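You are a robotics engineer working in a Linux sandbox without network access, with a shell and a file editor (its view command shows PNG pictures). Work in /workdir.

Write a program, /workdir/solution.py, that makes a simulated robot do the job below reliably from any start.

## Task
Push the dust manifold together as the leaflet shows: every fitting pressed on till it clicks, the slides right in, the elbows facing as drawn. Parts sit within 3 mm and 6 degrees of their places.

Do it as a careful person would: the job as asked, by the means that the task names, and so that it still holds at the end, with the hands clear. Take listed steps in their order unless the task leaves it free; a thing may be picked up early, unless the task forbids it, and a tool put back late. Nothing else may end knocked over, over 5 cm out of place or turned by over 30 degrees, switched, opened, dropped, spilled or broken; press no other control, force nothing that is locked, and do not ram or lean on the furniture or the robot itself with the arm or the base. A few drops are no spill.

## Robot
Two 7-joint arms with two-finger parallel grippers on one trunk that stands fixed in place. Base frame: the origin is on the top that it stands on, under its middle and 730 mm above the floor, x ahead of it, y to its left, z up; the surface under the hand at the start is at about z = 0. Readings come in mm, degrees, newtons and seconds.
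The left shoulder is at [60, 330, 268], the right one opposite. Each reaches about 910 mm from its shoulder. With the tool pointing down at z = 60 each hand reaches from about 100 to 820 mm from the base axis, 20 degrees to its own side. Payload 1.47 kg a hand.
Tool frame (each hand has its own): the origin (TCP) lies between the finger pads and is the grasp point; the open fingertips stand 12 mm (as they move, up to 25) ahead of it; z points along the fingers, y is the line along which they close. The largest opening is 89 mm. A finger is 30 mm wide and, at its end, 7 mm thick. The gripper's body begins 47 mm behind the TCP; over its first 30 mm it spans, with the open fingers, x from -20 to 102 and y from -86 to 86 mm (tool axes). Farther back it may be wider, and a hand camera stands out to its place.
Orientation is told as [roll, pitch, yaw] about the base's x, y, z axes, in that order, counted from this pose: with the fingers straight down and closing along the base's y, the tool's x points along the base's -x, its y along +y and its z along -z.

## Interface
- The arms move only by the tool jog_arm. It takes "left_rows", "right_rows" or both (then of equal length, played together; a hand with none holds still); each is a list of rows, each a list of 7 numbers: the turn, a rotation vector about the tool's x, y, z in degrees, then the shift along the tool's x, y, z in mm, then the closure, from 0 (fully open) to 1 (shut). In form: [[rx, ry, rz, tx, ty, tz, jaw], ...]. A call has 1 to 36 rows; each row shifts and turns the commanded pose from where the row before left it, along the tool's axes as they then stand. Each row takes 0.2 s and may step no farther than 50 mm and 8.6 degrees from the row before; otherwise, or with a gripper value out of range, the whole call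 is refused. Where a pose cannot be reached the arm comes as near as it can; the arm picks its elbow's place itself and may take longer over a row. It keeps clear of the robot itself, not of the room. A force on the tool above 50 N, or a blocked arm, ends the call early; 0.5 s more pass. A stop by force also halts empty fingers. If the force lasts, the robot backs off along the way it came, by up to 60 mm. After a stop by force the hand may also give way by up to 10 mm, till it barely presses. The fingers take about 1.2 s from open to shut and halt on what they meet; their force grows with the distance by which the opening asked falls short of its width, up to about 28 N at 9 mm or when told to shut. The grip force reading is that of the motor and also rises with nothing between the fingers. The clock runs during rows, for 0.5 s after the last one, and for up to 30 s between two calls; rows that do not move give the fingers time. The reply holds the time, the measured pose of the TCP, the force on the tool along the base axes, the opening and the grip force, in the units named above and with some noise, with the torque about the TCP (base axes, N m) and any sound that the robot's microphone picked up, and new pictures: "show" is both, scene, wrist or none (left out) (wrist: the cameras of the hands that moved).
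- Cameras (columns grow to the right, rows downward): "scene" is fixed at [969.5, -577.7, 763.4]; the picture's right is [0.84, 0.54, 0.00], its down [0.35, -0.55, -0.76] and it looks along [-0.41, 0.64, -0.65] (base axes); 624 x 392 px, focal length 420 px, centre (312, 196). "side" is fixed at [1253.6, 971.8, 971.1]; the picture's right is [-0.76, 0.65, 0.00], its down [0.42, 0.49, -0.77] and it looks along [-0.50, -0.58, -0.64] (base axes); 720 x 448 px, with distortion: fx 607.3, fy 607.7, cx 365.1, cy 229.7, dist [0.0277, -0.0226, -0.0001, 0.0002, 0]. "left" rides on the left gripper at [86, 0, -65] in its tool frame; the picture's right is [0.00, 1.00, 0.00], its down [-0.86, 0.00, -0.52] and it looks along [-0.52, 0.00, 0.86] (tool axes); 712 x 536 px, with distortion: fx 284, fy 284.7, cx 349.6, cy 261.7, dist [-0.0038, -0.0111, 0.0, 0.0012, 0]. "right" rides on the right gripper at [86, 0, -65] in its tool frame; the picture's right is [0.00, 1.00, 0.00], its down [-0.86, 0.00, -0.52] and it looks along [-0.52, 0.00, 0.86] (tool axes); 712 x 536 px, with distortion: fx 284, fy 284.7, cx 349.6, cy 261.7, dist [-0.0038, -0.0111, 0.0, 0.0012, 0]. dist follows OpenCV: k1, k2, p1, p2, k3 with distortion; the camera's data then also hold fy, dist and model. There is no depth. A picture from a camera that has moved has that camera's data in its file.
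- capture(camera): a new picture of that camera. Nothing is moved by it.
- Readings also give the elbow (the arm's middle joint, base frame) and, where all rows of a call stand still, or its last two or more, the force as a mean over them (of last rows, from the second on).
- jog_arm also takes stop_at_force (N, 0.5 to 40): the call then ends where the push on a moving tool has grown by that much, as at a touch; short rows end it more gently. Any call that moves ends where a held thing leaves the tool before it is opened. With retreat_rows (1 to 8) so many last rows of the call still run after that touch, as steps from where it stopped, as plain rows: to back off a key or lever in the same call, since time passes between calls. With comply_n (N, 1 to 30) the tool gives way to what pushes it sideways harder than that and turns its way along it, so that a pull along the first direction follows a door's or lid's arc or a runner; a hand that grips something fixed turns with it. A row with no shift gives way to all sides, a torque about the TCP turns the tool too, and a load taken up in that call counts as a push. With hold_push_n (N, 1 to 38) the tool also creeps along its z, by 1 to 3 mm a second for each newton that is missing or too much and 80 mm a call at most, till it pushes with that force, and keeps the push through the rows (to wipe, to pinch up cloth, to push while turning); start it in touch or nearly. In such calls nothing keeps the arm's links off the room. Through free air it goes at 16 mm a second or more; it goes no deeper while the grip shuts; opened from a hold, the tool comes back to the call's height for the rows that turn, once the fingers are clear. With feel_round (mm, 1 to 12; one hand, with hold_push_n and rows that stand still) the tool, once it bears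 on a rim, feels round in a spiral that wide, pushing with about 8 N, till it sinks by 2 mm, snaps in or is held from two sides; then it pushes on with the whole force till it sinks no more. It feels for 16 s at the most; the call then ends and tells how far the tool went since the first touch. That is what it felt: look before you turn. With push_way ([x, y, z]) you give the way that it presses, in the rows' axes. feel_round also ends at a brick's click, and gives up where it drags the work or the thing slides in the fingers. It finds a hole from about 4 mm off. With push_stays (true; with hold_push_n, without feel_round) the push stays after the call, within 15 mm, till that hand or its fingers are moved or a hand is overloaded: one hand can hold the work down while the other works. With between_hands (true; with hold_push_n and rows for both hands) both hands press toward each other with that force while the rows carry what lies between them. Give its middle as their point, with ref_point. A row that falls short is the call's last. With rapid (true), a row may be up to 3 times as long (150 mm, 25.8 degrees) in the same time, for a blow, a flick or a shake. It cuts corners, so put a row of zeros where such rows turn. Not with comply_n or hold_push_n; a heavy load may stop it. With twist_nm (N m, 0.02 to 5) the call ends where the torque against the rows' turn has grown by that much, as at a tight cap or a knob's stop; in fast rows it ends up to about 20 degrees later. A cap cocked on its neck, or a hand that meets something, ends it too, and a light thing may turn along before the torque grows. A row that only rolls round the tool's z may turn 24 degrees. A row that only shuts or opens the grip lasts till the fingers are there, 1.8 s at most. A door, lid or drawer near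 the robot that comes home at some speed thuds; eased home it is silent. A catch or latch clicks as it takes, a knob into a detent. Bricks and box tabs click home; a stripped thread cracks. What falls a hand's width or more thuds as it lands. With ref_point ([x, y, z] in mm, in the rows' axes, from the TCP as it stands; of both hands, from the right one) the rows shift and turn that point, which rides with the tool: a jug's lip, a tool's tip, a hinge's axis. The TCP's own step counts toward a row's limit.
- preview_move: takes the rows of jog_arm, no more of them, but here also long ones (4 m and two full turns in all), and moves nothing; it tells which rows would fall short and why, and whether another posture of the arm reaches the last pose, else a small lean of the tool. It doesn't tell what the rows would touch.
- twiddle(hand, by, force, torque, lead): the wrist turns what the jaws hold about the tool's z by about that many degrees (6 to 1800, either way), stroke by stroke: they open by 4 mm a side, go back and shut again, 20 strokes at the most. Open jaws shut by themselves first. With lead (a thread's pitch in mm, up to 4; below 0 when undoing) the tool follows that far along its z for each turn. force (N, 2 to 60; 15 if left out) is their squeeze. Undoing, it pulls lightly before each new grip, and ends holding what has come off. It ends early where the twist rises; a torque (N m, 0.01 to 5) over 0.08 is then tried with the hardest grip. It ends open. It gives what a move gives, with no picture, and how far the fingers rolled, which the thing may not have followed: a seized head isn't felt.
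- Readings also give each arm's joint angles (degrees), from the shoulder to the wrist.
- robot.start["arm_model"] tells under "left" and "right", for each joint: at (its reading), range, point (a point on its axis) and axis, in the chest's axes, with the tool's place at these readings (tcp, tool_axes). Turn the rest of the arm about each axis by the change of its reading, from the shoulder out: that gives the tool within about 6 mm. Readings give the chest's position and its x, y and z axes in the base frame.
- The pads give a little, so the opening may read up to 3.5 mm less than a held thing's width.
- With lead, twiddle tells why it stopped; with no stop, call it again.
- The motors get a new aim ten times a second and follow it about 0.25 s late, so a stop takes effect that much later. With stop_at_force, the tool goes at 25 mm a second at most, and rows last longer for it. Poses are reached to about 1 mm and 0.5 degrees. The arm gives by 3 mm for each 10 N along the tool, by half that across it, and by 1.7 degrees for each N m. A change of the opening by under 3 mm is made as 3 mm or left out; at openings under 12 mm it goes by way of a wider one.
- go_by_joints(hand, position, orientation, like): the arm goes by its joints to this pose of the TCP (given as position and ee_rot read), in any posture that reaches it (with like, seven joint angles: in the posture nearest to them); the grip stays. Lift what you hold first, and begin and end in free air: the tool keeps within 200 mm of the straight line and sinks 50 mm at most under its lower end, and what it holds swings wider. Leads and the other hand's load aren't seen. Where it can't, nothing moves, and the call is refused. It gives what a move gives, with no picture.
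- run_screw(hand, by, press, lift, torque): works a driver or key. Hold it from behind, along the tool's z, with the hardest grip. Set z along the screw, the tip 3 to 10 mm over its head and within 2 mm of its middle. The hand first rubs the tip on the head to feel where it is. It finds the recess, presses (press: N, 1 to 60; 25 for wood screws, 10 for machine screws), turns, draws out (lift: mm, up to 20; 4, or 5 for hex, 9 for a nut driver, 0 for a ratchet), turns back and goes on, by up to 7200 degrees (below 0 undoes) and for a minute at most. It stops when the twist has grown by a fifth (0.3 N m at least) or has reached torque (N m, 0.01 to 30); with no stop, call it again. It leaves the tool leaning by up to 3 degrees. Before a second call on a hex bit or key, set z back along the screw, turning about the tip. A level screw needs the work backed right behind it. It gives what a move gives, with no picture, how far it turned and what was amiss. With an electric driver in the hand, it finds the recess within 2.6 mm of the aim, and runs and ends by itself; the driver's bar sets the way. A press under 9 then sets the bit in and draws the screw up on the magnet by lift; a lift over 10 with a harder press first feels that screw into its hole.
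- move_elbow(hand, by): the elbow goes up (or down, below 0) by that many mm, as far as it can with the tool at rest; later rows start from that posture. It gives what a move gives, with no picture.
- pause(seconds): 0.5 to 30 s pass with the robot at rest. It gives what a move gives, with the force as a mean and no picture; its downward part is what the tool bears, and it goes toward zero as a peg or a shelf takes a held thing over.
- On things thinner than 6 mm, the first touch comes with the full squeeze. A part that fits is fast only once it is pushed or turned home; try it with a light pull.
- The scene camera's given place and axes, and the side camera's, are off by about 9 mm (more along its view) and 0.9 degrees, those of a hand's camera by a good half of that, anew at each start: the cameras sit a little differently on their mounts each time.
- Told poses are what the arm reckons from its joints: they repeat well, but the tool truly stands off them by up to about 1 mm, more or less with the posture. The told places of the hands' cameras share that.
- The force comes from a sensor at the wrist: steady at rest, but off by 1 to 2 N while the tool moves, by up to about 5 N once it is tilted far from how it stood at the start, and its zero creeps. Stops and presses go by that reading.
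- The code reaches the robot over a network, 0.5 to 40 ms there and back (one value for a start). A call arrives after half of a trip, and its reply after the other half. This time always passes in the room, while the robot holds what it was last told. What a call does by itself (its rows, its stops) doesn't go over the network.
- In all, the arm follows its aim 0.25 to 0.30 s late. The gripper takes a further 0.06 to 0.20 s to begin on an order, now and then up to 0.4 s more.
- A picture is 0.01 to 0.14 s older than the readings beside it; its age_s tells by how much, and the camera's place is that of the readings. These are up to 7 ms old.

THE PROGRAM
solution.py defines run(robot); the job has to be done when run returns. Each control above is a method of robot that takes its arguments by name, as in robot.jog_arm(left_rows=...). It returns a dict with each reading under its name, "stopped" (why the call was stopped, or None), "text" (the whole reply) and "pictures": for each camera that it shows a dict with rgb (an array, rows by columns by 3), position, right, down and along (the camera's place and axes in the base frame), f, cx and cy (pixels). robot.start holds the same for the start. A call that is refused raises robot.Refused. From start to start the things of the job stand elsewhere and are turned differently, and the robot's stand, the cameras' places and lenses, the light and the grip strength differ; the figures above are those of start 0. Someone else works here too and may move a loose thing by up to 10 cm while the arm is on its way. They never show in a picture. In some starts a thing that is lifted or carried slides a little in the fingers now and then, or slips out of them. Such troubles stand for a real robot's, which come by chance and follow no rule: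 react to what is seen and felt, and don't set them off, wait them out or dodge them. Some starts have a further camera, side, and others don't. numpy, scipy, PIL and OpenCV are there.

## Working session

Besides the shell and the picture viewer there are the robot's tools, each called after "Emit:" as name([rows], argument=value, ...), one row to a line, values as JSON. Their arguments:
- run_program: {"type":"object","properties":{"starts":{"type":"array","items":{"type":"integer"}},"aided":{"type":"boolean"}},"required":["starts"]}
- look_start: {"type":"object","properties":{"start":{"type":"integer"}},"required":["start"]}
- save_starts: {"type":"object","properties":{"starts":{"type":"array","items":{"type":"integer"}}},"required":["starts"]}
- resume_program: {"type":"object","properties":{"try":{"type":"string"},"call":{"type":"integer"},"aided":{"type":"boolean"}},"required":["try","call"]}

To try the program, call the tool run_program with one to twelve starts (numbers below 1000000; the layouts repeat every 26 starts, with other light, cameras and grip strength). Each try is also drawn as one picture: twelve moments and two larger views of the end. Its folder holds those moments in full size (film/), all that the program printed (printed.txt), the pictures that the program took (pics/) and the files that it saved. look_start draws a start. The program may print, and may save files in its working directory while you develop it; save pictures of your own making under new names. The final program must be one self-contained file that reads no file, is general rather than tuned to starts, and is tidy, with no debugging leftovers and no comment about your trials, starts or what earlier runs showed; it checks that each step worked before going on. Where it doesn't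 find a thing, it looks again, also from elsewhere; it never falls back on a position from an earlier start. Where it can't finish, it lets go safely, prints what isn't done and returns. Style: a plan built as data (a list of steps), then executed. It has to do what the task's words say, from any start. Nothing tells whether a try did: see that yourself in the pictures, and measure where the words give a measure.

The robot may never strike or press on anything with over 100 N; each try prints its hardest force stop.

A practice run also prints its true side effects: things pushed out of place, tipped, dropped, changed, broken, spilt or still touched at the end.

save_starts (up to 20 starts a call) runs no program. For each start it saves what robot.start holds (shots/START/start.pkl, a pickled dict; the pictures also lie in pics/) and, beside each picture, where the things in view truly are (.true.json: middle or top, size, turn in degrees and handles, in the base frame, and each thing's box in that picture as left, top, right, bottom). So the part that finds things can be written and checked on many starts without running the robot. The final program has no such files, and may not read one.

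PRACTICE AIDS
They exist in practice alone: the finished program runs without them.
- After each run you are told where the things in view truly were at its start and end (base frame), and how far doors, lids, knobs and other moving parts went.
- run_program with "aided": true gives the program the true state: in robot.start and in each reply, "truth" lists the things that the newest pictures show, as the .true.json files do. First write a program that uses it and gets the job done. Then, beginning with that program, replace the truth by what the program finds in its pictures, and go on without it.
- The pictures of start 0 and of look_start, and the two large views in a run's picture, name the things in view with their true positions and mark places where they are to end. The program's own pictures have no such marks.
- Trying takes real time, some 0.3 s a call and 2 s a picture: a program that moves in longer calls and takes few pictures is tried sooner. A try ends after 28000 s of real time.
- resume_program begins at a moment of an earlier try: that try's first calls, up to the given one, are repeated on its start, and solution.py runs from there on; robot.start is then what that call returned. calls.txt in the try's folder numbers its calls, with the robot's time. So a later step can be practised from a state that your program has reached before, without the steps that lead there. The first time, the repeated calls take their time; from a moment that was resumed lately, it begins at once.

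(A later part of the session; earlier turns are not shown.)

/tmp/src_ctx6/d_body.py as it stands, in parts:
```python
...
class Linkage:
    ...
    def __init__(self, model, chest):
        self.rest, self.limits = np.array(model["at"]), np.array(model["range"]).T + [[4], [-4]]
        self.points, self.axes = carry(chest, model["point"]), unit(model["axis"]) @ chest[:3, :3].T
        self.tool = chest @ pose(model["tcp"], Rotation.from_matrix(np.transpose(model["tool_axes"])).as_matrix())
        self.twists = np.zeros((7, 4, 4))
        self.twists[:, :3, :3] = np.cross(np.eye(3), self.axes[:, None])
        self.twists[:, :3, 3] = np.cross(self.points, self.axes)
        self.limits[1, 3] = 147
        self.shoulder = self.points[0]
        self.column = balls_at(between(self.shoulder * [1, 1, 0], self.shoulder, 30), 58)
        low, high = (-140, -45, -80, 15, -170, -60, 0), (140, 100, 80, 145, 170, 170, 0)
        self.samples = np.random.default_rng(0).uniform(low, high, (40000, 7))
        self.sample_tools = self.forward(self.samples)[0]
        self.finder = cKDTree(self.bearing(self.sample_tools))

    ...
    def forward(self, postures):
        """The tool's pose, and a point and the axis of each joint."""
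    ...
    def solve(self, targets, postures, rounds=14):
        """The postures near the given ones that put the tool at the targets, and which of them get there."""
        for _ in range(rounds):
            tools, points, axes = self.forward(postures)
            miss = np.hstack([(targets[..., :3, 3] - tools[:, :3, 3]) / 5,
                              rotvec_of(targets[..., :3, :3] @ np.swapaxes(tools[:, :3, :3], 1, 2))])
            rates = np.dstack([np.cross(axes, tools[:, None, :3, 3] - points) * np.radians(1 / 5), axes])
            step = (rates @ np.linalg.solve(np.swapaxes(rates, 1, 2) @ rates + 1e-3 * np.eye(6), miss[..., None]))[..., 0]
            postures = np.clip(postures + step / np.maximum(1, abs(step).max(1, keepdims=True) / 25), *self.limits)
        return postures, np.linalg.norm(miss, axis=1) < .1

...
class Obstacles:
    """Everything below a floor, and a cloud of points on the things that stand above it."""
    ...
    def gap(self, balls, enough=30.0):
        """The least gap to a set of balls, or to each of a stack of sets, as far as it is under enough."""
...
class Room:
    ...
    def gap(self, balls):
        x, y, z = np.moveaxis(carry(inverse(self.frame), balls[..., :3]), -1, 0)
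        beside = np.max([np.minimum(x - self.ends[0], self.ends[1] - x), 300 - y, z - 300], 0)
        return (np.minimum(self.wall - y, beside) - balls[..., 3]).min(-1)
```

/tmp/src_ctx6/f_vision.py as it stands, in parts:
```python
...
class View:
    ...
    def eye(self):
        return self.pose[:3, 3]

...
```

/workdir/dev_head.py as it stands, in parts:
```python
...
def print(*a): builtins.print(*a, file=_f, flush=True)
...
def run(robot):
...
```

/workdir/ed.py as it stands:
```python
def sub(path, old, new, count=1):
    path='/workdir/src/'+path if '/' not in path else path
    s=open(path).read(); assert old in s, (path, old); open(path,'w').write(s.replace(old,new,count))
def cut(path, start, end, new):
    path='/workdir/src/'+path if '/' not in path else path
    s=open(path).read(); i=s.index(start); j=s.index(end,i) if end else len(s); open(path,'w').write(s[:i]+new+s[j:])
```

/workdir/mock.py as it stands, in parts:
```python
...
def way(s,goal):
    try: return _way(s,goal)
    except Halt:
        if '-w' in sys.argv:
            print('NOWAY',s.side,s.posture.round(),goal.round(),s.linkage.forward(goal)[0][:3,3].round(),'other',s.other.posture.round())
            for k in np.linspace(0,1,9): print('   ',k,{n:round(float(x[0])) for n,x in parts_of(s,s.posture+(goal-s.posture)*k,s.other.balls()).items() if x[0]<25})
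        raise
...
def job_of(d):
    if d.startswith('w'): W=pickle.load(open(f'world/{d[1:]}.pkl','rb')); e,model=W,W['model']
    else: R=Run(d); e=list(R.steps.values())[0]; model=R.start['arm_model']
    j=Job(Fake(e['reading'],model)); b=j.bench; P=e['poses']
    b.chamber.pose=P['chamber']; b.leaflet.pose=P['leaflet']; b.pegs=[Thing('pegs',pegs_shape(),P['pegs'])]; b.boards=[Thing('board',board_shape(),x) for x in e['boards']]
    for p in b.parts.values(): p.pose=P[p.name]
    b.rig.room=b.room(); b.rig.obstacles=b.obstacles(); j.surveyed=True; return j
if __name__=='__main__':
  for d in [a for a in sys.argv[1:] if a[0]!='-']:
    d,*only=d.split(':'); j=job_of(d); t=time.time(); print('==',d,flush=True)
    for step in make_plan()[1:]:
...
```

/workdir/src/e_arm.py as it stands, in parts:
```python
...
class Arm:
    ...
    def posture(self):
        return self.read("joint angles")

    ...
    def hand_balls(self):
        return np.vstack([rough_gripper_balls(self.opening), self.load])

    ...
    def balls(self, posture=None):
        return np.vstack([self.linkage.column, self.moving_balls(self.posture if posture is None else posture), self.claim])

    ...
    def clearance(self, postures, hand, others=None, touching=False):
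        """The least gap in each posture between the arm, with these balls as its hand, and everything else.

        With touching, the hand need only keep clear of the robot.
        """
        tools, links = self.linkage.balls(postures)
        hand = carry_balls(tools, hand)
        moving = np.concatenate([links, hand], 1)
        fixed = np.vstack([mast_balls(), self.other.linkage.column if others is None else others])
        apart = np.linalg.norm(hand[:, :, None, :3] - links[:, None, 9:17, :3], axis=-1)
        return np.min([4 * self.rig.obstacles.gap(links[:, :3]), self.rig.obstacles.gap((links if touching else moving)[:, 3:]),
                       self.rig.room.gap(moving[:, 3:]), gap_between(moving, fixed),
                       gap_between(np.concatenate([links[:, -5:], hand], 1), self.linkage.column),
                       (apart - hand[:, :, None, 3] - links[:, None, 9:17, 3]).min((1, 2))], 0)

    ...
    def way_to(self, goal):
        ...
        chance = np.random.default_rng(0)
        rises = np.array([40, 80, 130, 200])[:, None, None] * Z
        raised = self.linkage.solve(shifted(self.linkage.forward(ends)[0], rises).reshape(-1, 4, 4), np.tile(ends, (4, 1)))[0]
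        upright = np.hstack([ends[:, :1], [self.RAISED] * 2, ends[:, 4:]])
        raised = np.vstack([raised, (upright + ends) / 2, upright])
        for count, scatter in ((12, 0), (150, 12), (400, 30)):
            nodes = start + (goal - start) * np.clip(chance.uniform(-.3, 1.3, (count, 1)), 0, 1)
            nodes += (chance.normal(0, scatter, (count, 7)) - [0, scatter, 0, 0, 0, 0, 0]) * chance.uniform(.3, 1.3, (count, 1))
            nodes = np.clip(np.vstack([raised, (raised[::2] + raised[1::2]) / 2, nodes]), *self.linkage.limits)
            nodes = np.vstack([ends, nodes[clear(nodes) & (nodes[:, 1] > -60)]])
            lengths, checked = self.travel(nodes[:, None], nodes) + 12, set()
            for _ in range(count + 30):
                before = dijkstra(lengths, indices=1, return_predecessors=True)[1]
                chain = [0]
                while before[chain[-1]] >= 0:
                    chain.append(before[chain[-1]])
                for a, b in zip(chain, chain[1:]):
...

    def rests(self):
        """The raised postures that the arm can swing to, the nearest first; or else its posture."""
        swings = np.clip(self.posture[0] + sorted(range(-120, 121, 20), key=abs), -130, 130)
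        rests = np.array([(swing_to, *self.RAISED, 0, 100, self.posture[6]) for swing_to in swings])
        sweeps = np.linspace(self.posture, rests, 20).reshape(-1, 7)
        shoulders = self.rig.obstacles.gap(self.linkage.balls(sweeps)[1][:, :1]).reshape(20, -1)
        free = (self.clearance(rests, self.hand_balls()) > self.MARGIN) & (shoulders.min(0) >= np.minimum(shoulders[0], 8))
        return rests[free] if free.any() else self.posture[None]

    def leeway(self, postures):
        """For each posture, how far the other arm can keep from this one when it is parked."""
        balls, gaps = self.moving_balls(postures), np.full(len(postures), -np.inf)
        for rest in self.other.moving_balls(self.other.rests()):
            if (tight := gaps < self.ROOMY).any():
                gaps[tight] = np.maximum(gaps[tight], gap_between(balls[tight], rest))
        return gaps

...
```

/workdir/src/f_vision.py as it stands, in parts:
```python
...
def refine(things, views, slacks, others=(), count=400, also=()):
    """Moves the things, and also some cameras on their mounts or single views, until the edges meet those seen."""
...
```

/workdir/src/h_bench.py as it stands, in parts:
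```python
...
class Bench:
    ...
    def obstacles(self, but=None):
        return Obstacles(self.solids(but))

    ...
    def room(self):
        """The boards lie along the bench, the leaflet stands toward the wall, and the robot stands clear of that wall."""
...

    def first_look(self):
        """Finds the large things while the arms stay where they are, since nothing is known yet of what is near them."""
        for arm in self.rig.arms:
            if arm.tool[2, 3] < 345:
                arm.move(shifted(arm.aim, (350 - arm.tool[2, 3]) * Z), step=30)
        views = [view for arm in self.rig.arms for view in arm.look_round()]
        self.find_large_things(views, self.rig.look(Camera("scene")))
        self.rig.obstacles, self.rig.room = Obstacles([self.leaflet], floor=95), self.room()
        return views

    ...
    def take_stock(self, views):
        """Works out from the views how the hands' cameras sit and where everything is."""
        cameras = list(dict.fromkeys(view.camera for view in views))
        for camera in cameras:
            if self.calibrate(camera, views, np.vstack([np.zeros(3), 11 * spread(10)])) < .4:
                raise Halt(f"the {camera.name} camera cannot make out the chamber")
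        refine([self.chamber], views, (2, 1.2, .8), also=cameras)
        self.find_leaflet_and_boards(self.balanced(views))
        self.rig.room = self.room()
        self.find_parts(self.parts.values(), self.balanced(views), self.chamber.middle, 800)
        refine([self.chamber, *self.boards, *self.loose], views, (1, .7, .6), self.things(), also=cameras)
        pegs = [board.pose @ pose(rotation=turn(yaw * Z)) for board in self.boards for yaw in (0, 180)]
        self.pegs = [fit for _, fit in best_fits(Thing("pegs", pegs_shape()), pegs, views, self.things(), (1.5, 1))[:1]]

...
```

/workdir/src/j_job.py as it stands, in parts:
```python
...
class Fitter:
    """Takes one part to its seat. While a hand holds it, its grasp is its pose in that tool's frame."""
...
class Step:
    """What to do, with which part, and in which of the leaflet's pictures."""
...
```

```bash
cd /workdir && export OMP_NUM_THREADS=1 OPENBLAS_NUM_THREADS=1; python - <<'P'
from ed import *
sub('d_body.py','''        self.limits[1, 3] = 147
''','''        self.limits[1, 3] = 147
        self.bounds = self.limits.copy()
''')
sub('d_body.py',"keepdims=True) / 25), *self.limits)","keepdims=True) / 25), *self.bounds)")
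sub('d_body.py','''            step = (rates @''','''            rates[:, 0] *= (self.bounds[0, 0] < postures[:, :1]) & (postures[:, :1] < self.bounds[1, 0])
            step = (rates @''')
sub('d_body.py','''        for _ in range(rounds):
            tools, points, axes = self.forward(postures)''','''        postures = np.clip(postures, *self.bounds)
        for _ in range(rounds):
            tools, points, axes = self.forward(postures)''')
sub('e_arm.py',"nodes]), *self.linkage.limits)","nodes]), *self.linkage.bounds)")
sub('e_arm.py',"4 * self.rig.obstacles.gap(links[:, :3])","4 * self.rig.obstacles.gap(links[:, 1:3])")
cut('e_arm.py','    def rests(self):','    def leeway','''    def confine(self):
        """Bounds the first joint to what the shoulder can swing through without meeting anything."""
        for end, sign in enumerate((-1, 1)):
            postures = self.posture + sign * np.arange(180)[:, None] * np.eye(7)[0]
            gaps = self.rig.obstacles.gap(self.linkage.balls(postures)[1][:, :1])
            free = np.append(gaps > min(gaps[0] - .5, 4), False) & (abs(np.append(postures[:, 0], 0)) < 170)
            self.linkage.bounds[end, 0] = postures[max(free.argmin() - 1, 0), 0]

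    def rests(self):
        """The raised postures that the arm can take, the nearest first; or else its posture."""
        swings = np.clip(self.posture[0] + sorted(range(-120, 121, 20), key=abs), *self.linkage.bounds[:, 0] + [2, -2])
        rests = np.array([(swung, *self.RAISED, 0, 100, self.posture[6]) for swung in dict.fromkeys(swings)])
        free = self.clearance(rests, self.hand_balls()) > self.MARGIN
        return rests[free] if free.any() else self.posture[None]

''')
sub('h_bench.py','''        self.rig.obstacles, self.rig.room = Obstacles([self.leaflet], floor=95), self.room()
        return views''','''        self.mark_limits()
        return views''')
sub('h_bench.py','''        self.rig.room = self.room()
        self.find_parts''','''        self.mark_limits()
        self.find_parts''')
sub('h_bench.py','''    def first_look(self):''','''    def mark_limits(self):
        self.rig.obstacles, self.rig.room = Obstacles([self.leaflet], floor=95), self.room()
        for arm in self.rig.arms:
            arm.confine()

    def first_look(self):''')
sub('/workdir/mock.py',"b.rig.room=b.room(); b.rig.obstacles","b.mark_limits(); b.rig.obstacles")
sub('/workdir/mock.py',"if '-w' in sys.argv:","if '-w' in sys.argv and not sys.argv.remove('-w'):")
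sub('/workdir/mock.py',"print('==',d,flush=True)","print('==',d,*[a.linkage.bounds[:,0].round() for a in j.rig.arms],flush=True)")
sub('/workdir/jump.py',"b.rig.room=b.room()","b.mark_limits()")
P
cat > only0.py <<'P'


make_plan = lambda: [Step(1, "survey"), Step(2, "fit", "cap")]
def _stop(self): pass
Fitter.fit = _stop
P
timeout 560 python mock.py  019_start112 016_start128 > /tmp/a1 2>&1 & timeout 560 python mock.py 019_start113 016_start119 > /tmp/a2 2>&1; wait; cat /tmp/a1 /tmp/a2; ./build.sh only0.py
```

```text
== 019_start112 [ 10. 170.] [-150.  170.]
  small riser | 5.2 r32/31 r32/79 l25/62 l25/15 
  large riser | 3.6 l47/3 l47/27 r40/68 r40/15 
  small elbow | 4.8 l32/11 l32/38 r28/38 r28/15 ; NOHELPER 
  medium elbow | 3.9 l39/12 l39/34 r35/71 r35/0 
  calls 384 cpu 56
== 016_start128 [-170.  119.] [  4. 169.]
  adaptor | 4.9 r52/2 r52/61 l36/44 l36/15 
  cap | NOHELPER 
  blue slide | 5.0 REST r16/15 r16/15 ; NONE ; room False FAILED the hands find no way to take the blue slide to its seat
  yellow slide | NONE ; room False FAILED the hands find no way to take the yellow slide to its seat
  large riser | HALT the right arm finds no clear way ['pick_up', 'take'] ; HALT the right arm finds no clear way ['pick_up', 'take'] ; 6.5 r47/18 r47/66 l40/39 l40/15 
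  small elbow | 5.0 r32/13 r32/58 l28/70 l28/15 
  medium elbow | 4.0 r39/2 r39/47 l35/44 l35/15 
  large elbow | 4.1 r47/6 r47/47 l47/59 l47/0 
  calls 412 cpu 82
== 019_start113 [-169.  136.] [-148.  169.]
  adaptor | NONE ; room False FAILED the hands find no way to take the adaptor to its seat
  small elbow | 6.5 l32/30 l32/17 r28/62 r28/15 
  medium elbow | 3.6 l39/11 l39/46 r35/62 r35/0 
  large elbow | 4.1 l47/4 l47/56 r58/79 r58/0 
  calls 384 cpu 48
== 016_start119 [-38. 149.] [-154.  170.]
  blue gate | 5.1 l41/27 l41/72 r41/77 r41/15 
  small riser | NONE ; room True 
  small elbow | 4.1 l32/0 l32/65 r28/30 r28/21 
  medium elbow | NONE ; room False FAILED the hands find no way to take the medium elbow to its seat
  calls 354 cpu 48
2486 solution.py
```

Emit:
run_program(starts=[132,134,135,136], aided=true)

```text
start 132: the program ran to its end; ended at 74 s after 46 calls; force stops 0; side effects: none; picture: runs/020_start132/film.png
truly, at the start (base frame, mm): dust manifold chamber middle [392.0, -125.0, 39.0], turned 91.0 degrees; red gate slide middle [559.0, -337.0, 20.0], turned 122.0 degrees; yellow gate slide middle [557.0, -504.0, 20.0], turned 91.0 degrees; blue gate slide middle [606.0, -415.0, 20.0], turned -123.0 degrees; red blast gate middle [455.0, -422.0, 31.0], turned 91.0 degrees; large riser pipe middle [438.0, 218.0, 31.0], turned 118.0 degrees; large pipe elbow middle [372.0, 341.0, 20.0], turned -99.0 degrees; yellow blast gate middle [453.0, -337.0, 31.0], turned 91.0 degrees; medium riser pipe middle [291.0, 304.0, 24.0], turned 114.0 degrees; medium pipe elbow middle [431.0, 112.0, 27.0], turned 76.0 degrees; blue blast gate middle [483.0, -498.0, 31.0], turned 59.0 degrees; small riser pipe middle [639.0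, 220.0, 15.0], turned 19.0 degrees; small pipe elbow middle [466.0, 343.0, 14.0], turned -169.0 degrees; green blanking cap middle [358.0, -400.0, 19.0], turned 57.0 degrees; vacuum hose adaptor middle [337.0, -482.0, 31.0], turned 85.0 degrees; pipe fitting board middle [448.0, 192.0, 11.0], turned 89.0 degrees
truly, at the end (base frame, mm): dust manifold chamber middle [392.0, -125.0, 39.0], turned 91.0 degrees; red gate slide middle [559.0, -337.0, 20.0], turned 122.0 degrees; yellow gate slide middle [557.0, -504.0, 20.0], turned 91.0 degrees; blue gate slide middle [606.0, -415.0, 20.0], turned -123.0 degrees; red blast gate middle [455.0, -422.0, 31.0], turned 91.0 degrees; large riser pipe middle [438.0, 218.0, 31.0], turned 118.0 degrees; large pipe elbow middle [372.0, 341.0, 20.0], turned -99.0 degrees; yellow blast gate middle [453.0, -337.0, 31.0], turned 91.0 degrees; medium riser pipe middle [291.0, 304.0, 24.0], turned 114.0 degrees; medium pipe elbow middle [431.0, 112.0, 27.0], turned 76.0 degrees; blue blast gate middle [483.0, -498.0, 31.0], turned 59.0 degrees; small riser pipe middle [639.0, 220.0, 15.0], turned 19.0 degrees; small pipe elbow middle [466.0, 343.0, 14.0], turned -169.0 degrees; green blanking cap middle [358.0, -400.0, 19.0], turned 57.0 degrees; vacuum hose adaptor middle [337.0, -482.0, 31.0], turned 85.0 degrees; manifold leaflet middle [180.0, -59.0, 133.0], turned 91.0 degrees

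start 134: the program ran to its end; ended at 65 s after 45 calls; force stops 0; side effects: none; picture: runs/020_start134/film.png
truly, at the start (base frame, mm): dust manifold chamber middle [496.0, 269.0, 39.0], turned 91.0 degrees; red gate slide middle [649.0, 60.0, 20.0], turned 90.0 degrees; yellow gate slide middle [627.0, -163.0, 16.0], turned 92.0 degrees; blue gate slide middle [641.0, -25.0, 20.0], turned 90.0 degrees; red blast gate middle [559.0, 35.0, 31.0], turned -156.0 degrees; large riser pipe middle [421.0, 700.0, 30.0], turned 98.0 degrees; large pipe elbow middle [592.0, 733.0, 20.0], turned 156.0 degrees; yellow blast gate middle [380.0, -67.0, 27.0], turned -143.0 degrees; medium riser pipe middle [467.0, 481.0, 26.0], turned 169.0 degrees; medium pipe elbow middle [625.0, 470.0, 26.0], turned -85.0 degrees; blue blast gate middle [684.0, -86.0, 31.0], turned 105.0 degrees; small riser pipe middle [618.0, 560.0, 24.0], turned 102.0 degrees; small pipe elbow middle [739.0, 592.0, 14.0], turned 97.0 degrees; green blanking cap middle [466.0, 22.0, 19.0], turned 55.0 degrees; vacuum hose adaptor middle [466.0, -161.0, 26.0], turned -30.0 degrees; manifold leaflet middle [261.0, 270.0, 133.0], turned 94.0 degrees
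truly, at the end (base frame, mm): dust manifold chamber middle [496.0, 269.0, 39.0], turned 91.0 degrees; red gate slide middle [649.0, 60.0, 20.0], turned 90.0 degrees; yellow gate slide middle [627.0, -163.0, 16.0], turned 92.0 degrees; blue gate slide middle [641.0, -25.0, 20.0], turned 90.0 degrees; red blast gate middle [559.0, 35.0, 31.0], turned -156.0 degrees; large riser pipe middle [421.0, 700.0, 30.0], turned 98.0 degrees; large pipe elbow middle [592.0, 733.0, 20.0], turned 156.0 degrees; yellow blast gate middle [380.0, -67.0, 27.0], turned -143.0 degrees; medium riser pipe middle [467.0, 481.0, 26.0], turned 169.0 degrees; medium pipe elbow middle [625.0, 470.0, 26.0], turned -85.0 degrees; blue blast gate middle [684.0, -86.0, 31.0], turned 105.0 degrees; small riser pipe middle [618.0, 560.0, 24.0], turned 102.0 degrees; small pipe elbow middle [739.0, 592.0, 14.0], turned 97.0 degrees; green blanking cap middle [466.0, 22.0, 19.0], turned 55.0 degrees; vacuum hose adaptor middle [466.0, -161.0, 26.0], turned -30.0 degrees; manifold leaflet middle [261.0, 270.0, 133.0], turned 94.0 degrees

start 135: the program ran to its end; ended at 63 s after 43 calls; force stops 0; side effects: none; picture: runs/020_start135/film.png
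truly, at the start (base frame, mm): dust manifold chamber middle [465.0, 136.0, 39.0], turned 87.0 degrees; red gate slide middle [608.0, -77.0, 20.0], turned 92.0 degrees; yellow gate slide middle [626.0, -261.0, 20.0], turned -89.0 degrees; blue gate slide middle [604.0, -162.0, 20.0], turned 92.0 degrees; red blast gate middle [507.0, -166.0, 31.0], turned 92.0 degrees; large riser pipe middle [427.0, 423.0, 31.0], turned -61.0 degrees; large pipe elbow middle [487.0, 601.0, 20.0], turned 170.0 degrees; yellow blast gate middle [504.0, -81.0, 31.0], turned 92.0 degrees; medium riser pipe middle [358.0, 351.0, 24.0], turned 103.0 degrees; medium pipe elbow middle [546.0, 375.0, 37.0], turned 90.0 degrees; blue blast gate middle [499.0, -349.0, 21.0], turned -81.0 degrees; small riser pipe middle [623.0, 408.0, 24.0], turned 80.0 degrees; small pipe elbow middle [562.0, 492.0, 23.0], turned -161.0 degrees; green blanking cap middle [360.0, -108.0, 19.0], turned -170.0 degrees; vacuum hose adaptor middle [399.0, -248.0, 31.0], turned -34.0 degrees; manifold leaflet middle [213.0, 59.0, 133.0], turned 92.0 degrees
truly, at the end (base frame, mm): dust manifold chamber middle [465.0, 136.0, 39.0], turned 87.0 degrees; red gate slide middle [608.0, -77.0, 20.0], turned 92.0 degrees; yellow gate slide middle [626.0, -261.0, 20.0], turned -89.0 degrees; blue gate slide middle [604.0, -162.0, 20.0], turned 92.0 degrees; red blast gate middle [507.0, -166.0, 31.0], turned 92.0 degrees; large riser pipe middle [427.0, 423.0, 31.0], turned -61.0 degrees; large pipe elbow middle [487.0, 601.0, 20.0], turned 170.0 degrees; yellow blast gate middle [504.0, -81.0, 31.0], turned 92.0 degrees; medium riser pipe middle [358.0, 351.0, 24.0], turned 103.0 degrees; medium pipe elbow middle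 [546.0, 375.0, 37.0], turned 90.0 degrees; blue blast gate middle [499.0, -349.0, 21.0], turned -81.0 degrees; small riser pipe middle [623.0, 408.0, 24.0], turned 80.0 degrees; small pipe elbow middle [562.0, 492.0, 23.0], turned -161.0 degrees; green blanking cap middle [360.0, -108.0, 19.0], turned -170.0 degrees; vacuum hose adaptor middle [399.0, -248.0, 31.0], turned -34.0 degrees; manifold leaflet middle [213.0, 59.0, 133.0], turned 92.0 degrees

start 136: the program ran to its end; ended at 62 s after 44 calls; force stops 0; side effects: none; picture: runs/020_start136/film.png
truly, at the start (base frame, mm): dust manifold chamber middle [438.0, 20.0, 39.0], turned 175.0 degrees; red gate slide middle [536.0, -234.0, 20.0], turned 98.0 degrees; yellow gate slide middle [517.0, -429.0, 20.0], turned 125.0 degrees; blue gate slide middle [617.0, -316.0, 17.0], turned -79.0 degrees; red blast gate middle [327.0, -425.0, 31.0], turned 172.0 degrees; large riser pipe middle [332.0, 380.0, 29.0], turned 18.0 degrees; large pipe elbow middle [522.0, 442.0, 20.0], turned 162.0 degrees; yellow blast gate middle [401.0, -247.0, 31.0], turned 100.0 degrees; medium riser pipe middle [448.0, 214.0, 27.0], turned -71.0 degrees; medium pipe elbow middle [506.0, 312.0, 26.0], turned 133.0 degrees; blue blast gate middle [431.0, -446.0, 31.0], turned -73.0 degrees; small riser pipe middle [384.0, 346.0, 24.0], turned -166.0 degrees; small pipe elbow middle [577.0, 386.0, 23.0], turned 147.0 degrees; green blanking cap middle [314.0, -314.0, 19.0], turned 159.0 degrees; vacuum hose adaptor middle [540.0, -297.0, 31.0], turned 8.0 degrees; manifold leaflet middle [159.0, -7.0, 133.0], turned 90.0 degrees
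truly, at the end (base frame, mm): dust manifold chamber middle [438.0, 20.0, 39.0], turned 175.0 degrees; red gate slide middle [536.0, -234.0, 20.0], turned 98.0 degrees; yellow gate slide middle [517.0, -429.0, 20.0], turned 125.0 degrees; blue gate slide middle [617.0, -316.0, 17.0], turned -79.0 degrees; red blast gate middle [327.0, -425.0, 31.0], turned 172.0 degrees; large riser pipe middle [332.0, 380.0, 29.0], turned 18.0 degrees; large pipe elbow middle [522.0, 442.0, 20.0], turned 162.0 degrees; yellow blast gate middle [401.0, -247.0, 31.0], turned 100.0 degrees; medium riser pipe middle [448.0, 214.0, 27.0], turned -71.0 degrees; medium pipe elbow middle [506.0, 312.0, 26.0], turned 133.0 degrees; blue blast gate middle [431.0, -446.0, 31.0], turned -73.0 degrees; small riser pipe middle [384.0, 346.0, 24.0], turned -166.0 degrees; small pipe elbow middle [577.0, 386.0, 23.0], turned 147.0 degrees; green blanking cap middle [314.0, -314.0, 19.0], turned 159.0 degrees; vacuum hose adaptor middle [540.0, -297.0, 31.0], turned 8.0 degrees; manifold leaflet middle [159.0, -7.0, 133.0], turned 90.0 degrees
```

```bash
cd /workdir
for d in runs/020*; do echo $d; grep -a -E "^      [a-z]+.* (err|MISSING)|HALT|Traceback|^real" $d/log.txt | python -c "
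import sys,re
for l in sys.stdin:
    m=re.search(r'err \[(.*?)\] tilt (.*?)/(\S+)',l)
    if not m or max(abs(float(x)) for x in m.group(1).split())>3 or abs(float(m.group(2))-float(m.group(3)))>4: print(l.rstrip())"; done
```

```text
runs/020_start132
      red slide err [-94.3 -75.9   5.1] tilt 166.4/0 yaw 90.4/122.0
real 220 cpu 76 calls 46 pics 21
runs/020_start134
      large elbow err [-0.7 -3.2  0.9] tilt 129.1/131 yaw -22.8/156.0
real 262 cpu 121 calls 45 pics 21
runs/020_start135
real 265 cpu 129 calls 43 pics 21
runs/020_start136
real 196 cpu 68 calls 44 pics 21
```

Emit:
run_program(starts=[137,140,141,142,143], aided=true)

```text
start 137: the program ran to its end; ended at 63 s after 44 calls; force stops 0; side effects: none; picture: runs/021_start137/film.png
truly, at the start (base frame, mm): dust manifold chamber middle [514.0, 253.0, 39.0], turned -166.0 degrees; red gate slide middle [607.0, -8.0, 20.0], turned 83.0 degrees; yellow gate slide middle [595.0, -165.0, 20.0], turned -86.0 degrees; blue gate slide middle [650.0, -92.0, 20.0], turned -104.0 degrees; red blast gate middle [493.0, -79.0, 31.0], turned 83.0 degrees; large riser pipe middle [388.0, 497.0, 31.0], turned -66.0 degrees; large pipe elbow middle [472.0, 482.0, 29.0], turned 0.0 degrees; yellow blast gate middle [470.0, 65.0, 27.0], turned -40.0 degrees; medium riser pipe middle [501.0, 371.0, 18.0], turned -62.0 degrees; medium pipe elbow middle [588.0, 480.0, 26.0], turned -32.0 degrees; blue blast gate middle [463.0, -176.0, 31.0], turned -71.0 degrees; small riser pipe middle [539.0, 606.0, 23.0], turned -22.0 degrees; small pipe elbow middle [687.0, 612.0, 16.0], turned -154.0 degrees; green blanking cap middle [390.0, 37.0, 19.0], turned -101.0 degrees; vacuum hose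 adaptor middle [353.0, -115.0, 31.0], turned -117.0 degrees; manifold leaflet middle [222.0, 291.0, 133.0], turned 90.0 degrees
truly, at the end (base frame, mm): dust manifold chamber middle [514.0, 253.0, 39.0], turned -166.0 degrees; red gate slide middle [607.0, -8.0, 20.0], turned 83.0 degrees; yellow gate slide middle [595.0, -165.0, 20.0], turned -86.0 degrees; blue gate slide middle [650.0, -92.0, 20.0], turned -104.0 degrees; red blast gate middle [493.0, -79.0, 31.0], turned 83.0 degrees; large riser pipe middle [388.0, 497.0, 31.0], turned -66.0 degrees; large pipe elbow middle [472.0, 482.0, 29.0], turned 0.0 degrees; yellow blast gate middle [470.0, 65.0, 27.0], turned -40.0 degrees; medium riser pipe middle [501.0, 371.0, 18.0], turned -62.0 degrees; medium pipe elbow middle [588.0, 480.0, 26.0], turned -32.0 degrees; blue blast gate middle [463.0, -176.0, 31.0], turned -71.0 degrees; small riser pipe middle [539.0, 606.0, 23.0], turned -22.0 degrees; small pipe elbow middle [687.0, 612.0, 16.0], turned -154.0 degrees; green blanking cap middle [390.0, 37.0, 19.0], turned -101.0 degrees; vacuum hose adaptor middle [353.0, -115.0, 31.0], turned -117.0 degrees; manifold leaflet middle [222.0, 291.0, 133.0], turned 90.0 degrees

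start 140: the program ran to its end; ended at 57 s after 37 calls; force stops 0; side effects: none; picture: runs/021_start140/film.png
truly, at the start (base frame, mm): dust manifold chamber middle [460.0, 130.0, 39.0], turned 90.0 degrees; red gate slide middle [642.0, -101.0, 20.0], turned -173.0 degrees; yellow gate slide middle [640.0, -301.0, 20.0], turned -43.0 degrees; blue gate slide middle [664.0, -195.0, 17.0], turned -146.0 degrees; red blast gate middle [535.0, -102.0, 31.0], turned 81.0 degrees; large riser pipe middle [374.0, 410.0, 31.0], turned -171.0 degrees; large pipe elbow middle [468.0, 512.0, 29.0], turned 24.0 degrees; yellow blast gate middle [397.0, -306.0, 31.0], turned 163.0 degrees; medium riser pipe middle [458.0, 342.0, 27.0], turned -96.0 degrees; medium pipe elbow middle [562.0, 368.0, 26.0], turned 110.0 degrees; blue blast gate middle [546.0, -266.0, 31.0], turned 5.0 degrees; small riser pipe middle [657.0, 387.0, 19.0], turned -96.0 degrees; small pipe elbow middle [642.0, 470.0, 23.0], turned 94.0 degrees; green blanking cap middle [406.0, -79.0, 19.0], turned 116.0 degrees; vacuum hose adaptor middle [378.0, -159.0, 31.0], turned 91.0 degrees; pipe fitting board middle [496.0, 444.0, 11.0], turned 83.0 degrees
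truly, at the end (base frame, mm): dust manifold chamber middle [460.0, 130.0, 39.0], turned 90.0 degrees; red gate slide middle [642.0, -101.0, 20.0], turned -173.0 degrees; yellow gate slide middle [640.0, -301.0, 20.0], turned -43.0 degrees; blue gate slide middle [664.0, -195.0, 17.0], turned -146.0 degrees; red blast gate middle [535.0, -102.0, 31.0], turned 81.0 degrees; large riser pipe middle [374.0, 410.0, 31.0], turned -171.0 degrees; large pipe elbow middle [468.0, 512.0, 29.0], turned 24.0 degrees; yellow blast gate middle [397.0, -306.0, 31.0], turned 163.0 degrees; medium riser pipe middle [458.0, 342.0, 27.0], turned -96.0 degrees; medium pipe elbow middle [562.0, 368.0, 26.0], turned 110.0 degrees; blue blast gate middle [546.0, -266.0, 31.0], turned 5.0 degrees; small riser pipe middle [657.0, 387.0, 19.0], turned -96.0 degrees; small pipe elbow middle [642.0, 470.0, 23.0], turned 94.0 degrees; green blanking cap middle [406.0, -79.0, 19.0], turned 116.0 degrees; vacuum hose adaptor middle [378.0, -159.0, 31.0], turned 91.0 degrees; manifold leaflet middle [214.0, 60.0, 133.0], turned 90.0 degrees

start 141: the program ran to its end; ended at 67 s after 45 calls; force stops 0; side effects: none; picture: runs/021_start141/film.png
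truly, at the start (base frame, mm): dust manifold chamber middle [541.0, 286.0, 39.0], turned 173.0 degrees; red gate slide middle [661.0, 69.0, 20.0], turned 87.0 degrees; yellow gate slide middle [664.0, -119.0, 20.0], turned 10.0 degrees; blue gate slide middle [668.0, -19.0, 20.0], turned -154.0 degrees; red blast gate middle [553.0, -10.0, 31.0], turned 87.0 degrees; large riser pipe middle [618.0, 687.0, 31.0], turned -89.0 degrees; large pipe elbow middle [525.0, 617.0, 30.0], turned 62.0 degrees; yellow blast gate middle [496.0, 84.0, 31.0], turned 72.0 degrees; medium riser pipe middle [471.0, 491.0, 27.0], turned -173.0 degrees; medium pipe elbow middle [531.0, 436.0, 17.0], turned -132.0 degrees; blue blast gate middle [599.0, -97.0, 31.0], turned 45.0 degrees; small riser pipe middle [420.0, 468.0, 23.0], turned 98.0 degrees; small pipe elbow middle [668.0, 615.0, 23.0], turned -116.0 degrees; green blanking cap middle [423.0, 66.0, 19.0], turned 25.0 degrees; vacuum hose adaptor middle [465.0, -12.0, 31.0], turned 79.0 degrees; manifold leaflet middle [252.0, 298.0, 133.0], turned 92.0 degrees
truly, at the end (base frame, mm): dust manifold chamber middle [541.0, 286.0, 39.0], turned 173.0 degrees; red gate slide middle [661.0, 69.0, 20.0], turned 87.0 degrees; yellow gate slide middle [664.0, -119.0, 20.0], turned 10.0 degrees; blue gate slide middle [668.0, -19.0, 20.0], turned -154.0 degrees; red blast gate middle [553.0, -10.0, 31.0], turned 87.0 degrees; large riser pipe middle [618.0, 687.0, 31.0], turned -89.0 degrees; large pipe elbow middle [525.0, 617.0, 30.0], turned 62.0 degrees; yellow blast gate middle [496.0, 84.0, 31.0], turned 72.0 degrees; medium riser pipe middle [471.0, 491.0, 27.0], turned -173.0 degrees; medium pipe elbow middle [531.0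, 436.0, 17.0], turned -132.0 degrees; blue blast gate middle [599.0, -97.0, 31.0], turned 45.0 degrees; small riser pipe middle [420.0, 468.0, 23.0], turned 98.0 degrees; small pipe elbow middle [668.0, 615.0, 23.0], turned -116.0 degrees; green blanking cap middle [423.0, 66.0, 19.0], turned 25.0 degrees; vacuum hose adaptor middle [465.0, -12.0, 31.0], turned 79.0 degrees; manifold leaflet middle [252.0, 298.0, 133.0], turned 92.0 degrees

start 142: the program ran to its end; ended at 65 s after 45 calls; force stops 0; side effects: none; picture: runs/021_start142/film.png
truly, at the start (base frame, mm): dust manifold chamber middle [447.0, -10.0, 39.0], turned -2.0 degrees; red gate slide middle [509.0, -279.0, 20.0], turned -4.0 degrees; yellow gate slide middle [335.0, -402.0, 20.0], turned 40.0 degrees; blue gate slide middle [502.0, -372.0, 20.0], turned 175.0 degrees; red blast gate middle [437.0, -363.0, 31.0], turned 90.0 degrees; large riser pipe middle [546.0, 190.0, 30.0], turned 87.0 degrees; large pipe elbow middle [458.0, 421.0, 21.0], turned 168.0 degrees; yellow blast gate middle [609.0, -302.0, 27.0], turned -171.0 degrees; medium riser pipe middle [467.0, 180.0, 26.0], turned 100.0 degrees; medium pipe elbow middle [473.0, 252.0, 26.0], turned 121.0 degrees; blue blast gate middle [400.0, -297.0, 31.0], turned 172.0 degrees; small riser pipe middle [493.0, 334.0, 24.0], turned 172.0 degrees; small pipe elbow middle [507.0, 423.0, 16.0], turned -39.0 degrees; green blanking cap middle [337.0, -304.0, 19.0], turned 90.0 degrees; vacuum hose adaptor middle [309.0, -232.0, 26.0], turned 90.0 degrees; pipe fitting board middle [453.0, 267.0, 11.0], turned 99.0 degrees
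truly, at the end (base frame, mm): dust manifold chamber middle [447.0, -10.0, 39.0], turned -2.0 degrees; red gate slide middle [509.0, -279.0, 20.0], turned -4.0 degrees; yellow gate slide middle [335.0, -402.0, 20.0], turned 40.0 degrees; blue gate slide middle [502.0, -372.0, 20.0], turned 175.0 degrees; red blast gate middle [437.0, -363.0, 31.0], turned 90.0 degrees; large riser pipe middle [546.0, 190.0, 30.0], turned 87.0 degrees; large pipe elbow middle [458.0, 421.0, 21.0], turned 168.0 degrees; yellow blast gate middle [609.0, -302.0, 27.0], turned -171.0 degrees; medium riser pipe middle [467.0, 180.0, 26.0], turned 100.0 degrees; medium pipe elbow middle [473.0, 252.0, 26.0], turned 121.0 degrees; blue blast gate middle [400.0, -297.0, 31.0], turned 172.0 degrees; small riser pipe middle [493.0, 334.0, 24.0], turned 172.0 degrees; small pipe elbow middle [507.0, 423.0, 16.0], turned -39.0 degrees; green blanking cap middle [337.0, -304.0, 19.0], turned 90.0 degrees; vacuum hose adaptor middle [309.0, -232.0, 26.0], turned 90.0 degrees; manifold leaflet middle [160.0, -5.0, 133.0], turned 90.0 degrees

start 143: the program ran to its end; ended at 61 s after 45 calls; force stops 0; side effects: none; picture: runs/021_start143/film.png
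truly, at the start (base frame, mm): dust manifold chamber middle [548.0, 292.0, 39.0], turned 22.0 degrees; red gate slide middle [610.0, 74.0, 20.0], turned -157.0 degrees; yellow gate slide middle [711.0, -122.0, 19.0], turned 153.0 degrees; blue gate slide middle [648.0, -21.0, 20.0], turned -151.0 degrees; red blast gate middle [619.0, -124.0, 31.0], turned 17.0 degrees; large riser pipe middle [599.0, 724.0, 26.0], turned 155.0 degrees; large pipe elbow middle [526.0, 524.0, 29.0], turned 46.0 degrees; yellow blast gate middle [518.0, 3.0, 31.0], turned 138.0 degrees; medium riser pipe middle [670.0, 576.0, 27.0], turned -140.0 degrees; medium pipe elbow middle [599.0, 570.0, 26.0], turned 127.0 degrees; blue blast gate middle [541.0, 88.0, 31.0], turned 1.0 degrees; small riser pipe middle [464.0, 721.0, 19.0], turned 178.0 degrees; small pipe elbow middle [663.0, 698.0, 23.0], turned -74.0 degrees; green blanking cap middle [400.0, 77.0, 19.0], turned -4.0 degrees; vacuum hose adaptor middle [409.0, -53.0, 32.0], turned 177.0 degrees; blast gate board middle [550.0, -25.0, 5.0], turned 90.0 degrees
truly, at the end (base frame, mm): dust manifold chamber middle [548.0, 292.0, 39.0], turned 22.0 degrees; red gate slide middle [610.0, 74.0, 20.0], turned -157.0 degrees; yellow gate slide middle [711.0, -122.0, 19.0], turned 153.0 degrees; blue gate slide middle [648.0, -21.0, 20.0], turned -151.0 degrees; red blast gate middle [619.0, -124.0, 31.0], turned 17.0 degrees; large riser pipe middle [599.0, 724.0, 26.0], turned 155.0 degrees; large pipe elbow middle [526.0, 524.0, 29.0], turned 46.0 degrees; yellow blast gate middle [518.0, 3.0, 31.0], turned 138.0 degrees; medium riser pipe middle [670.0, 576.0, 27.0], turned -140.0 degrees; medium pipe elbow middle [599.0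, 570.0, 26.0], turned 127.0 degrees; blue blast gate middle [541.0, 88.0, 31.0], turned 1.0 degrees; small riser pipe middle [464.0, 721.0, 19.0], turned 178.0 degrees; small pipe elbow middle [663.0, 698.0, 23.0], turned -74.0 degrees; green blanking cap middle [400.0, 77.0, 19.0], turned -4.0 degrees; vacuum hose adaptor middle [409.0, -53.0, 32.0], turned 177.0 degrees; manifold leaflet middle [252.0, 300.0, 133.0], turned 87.0 degrees
```

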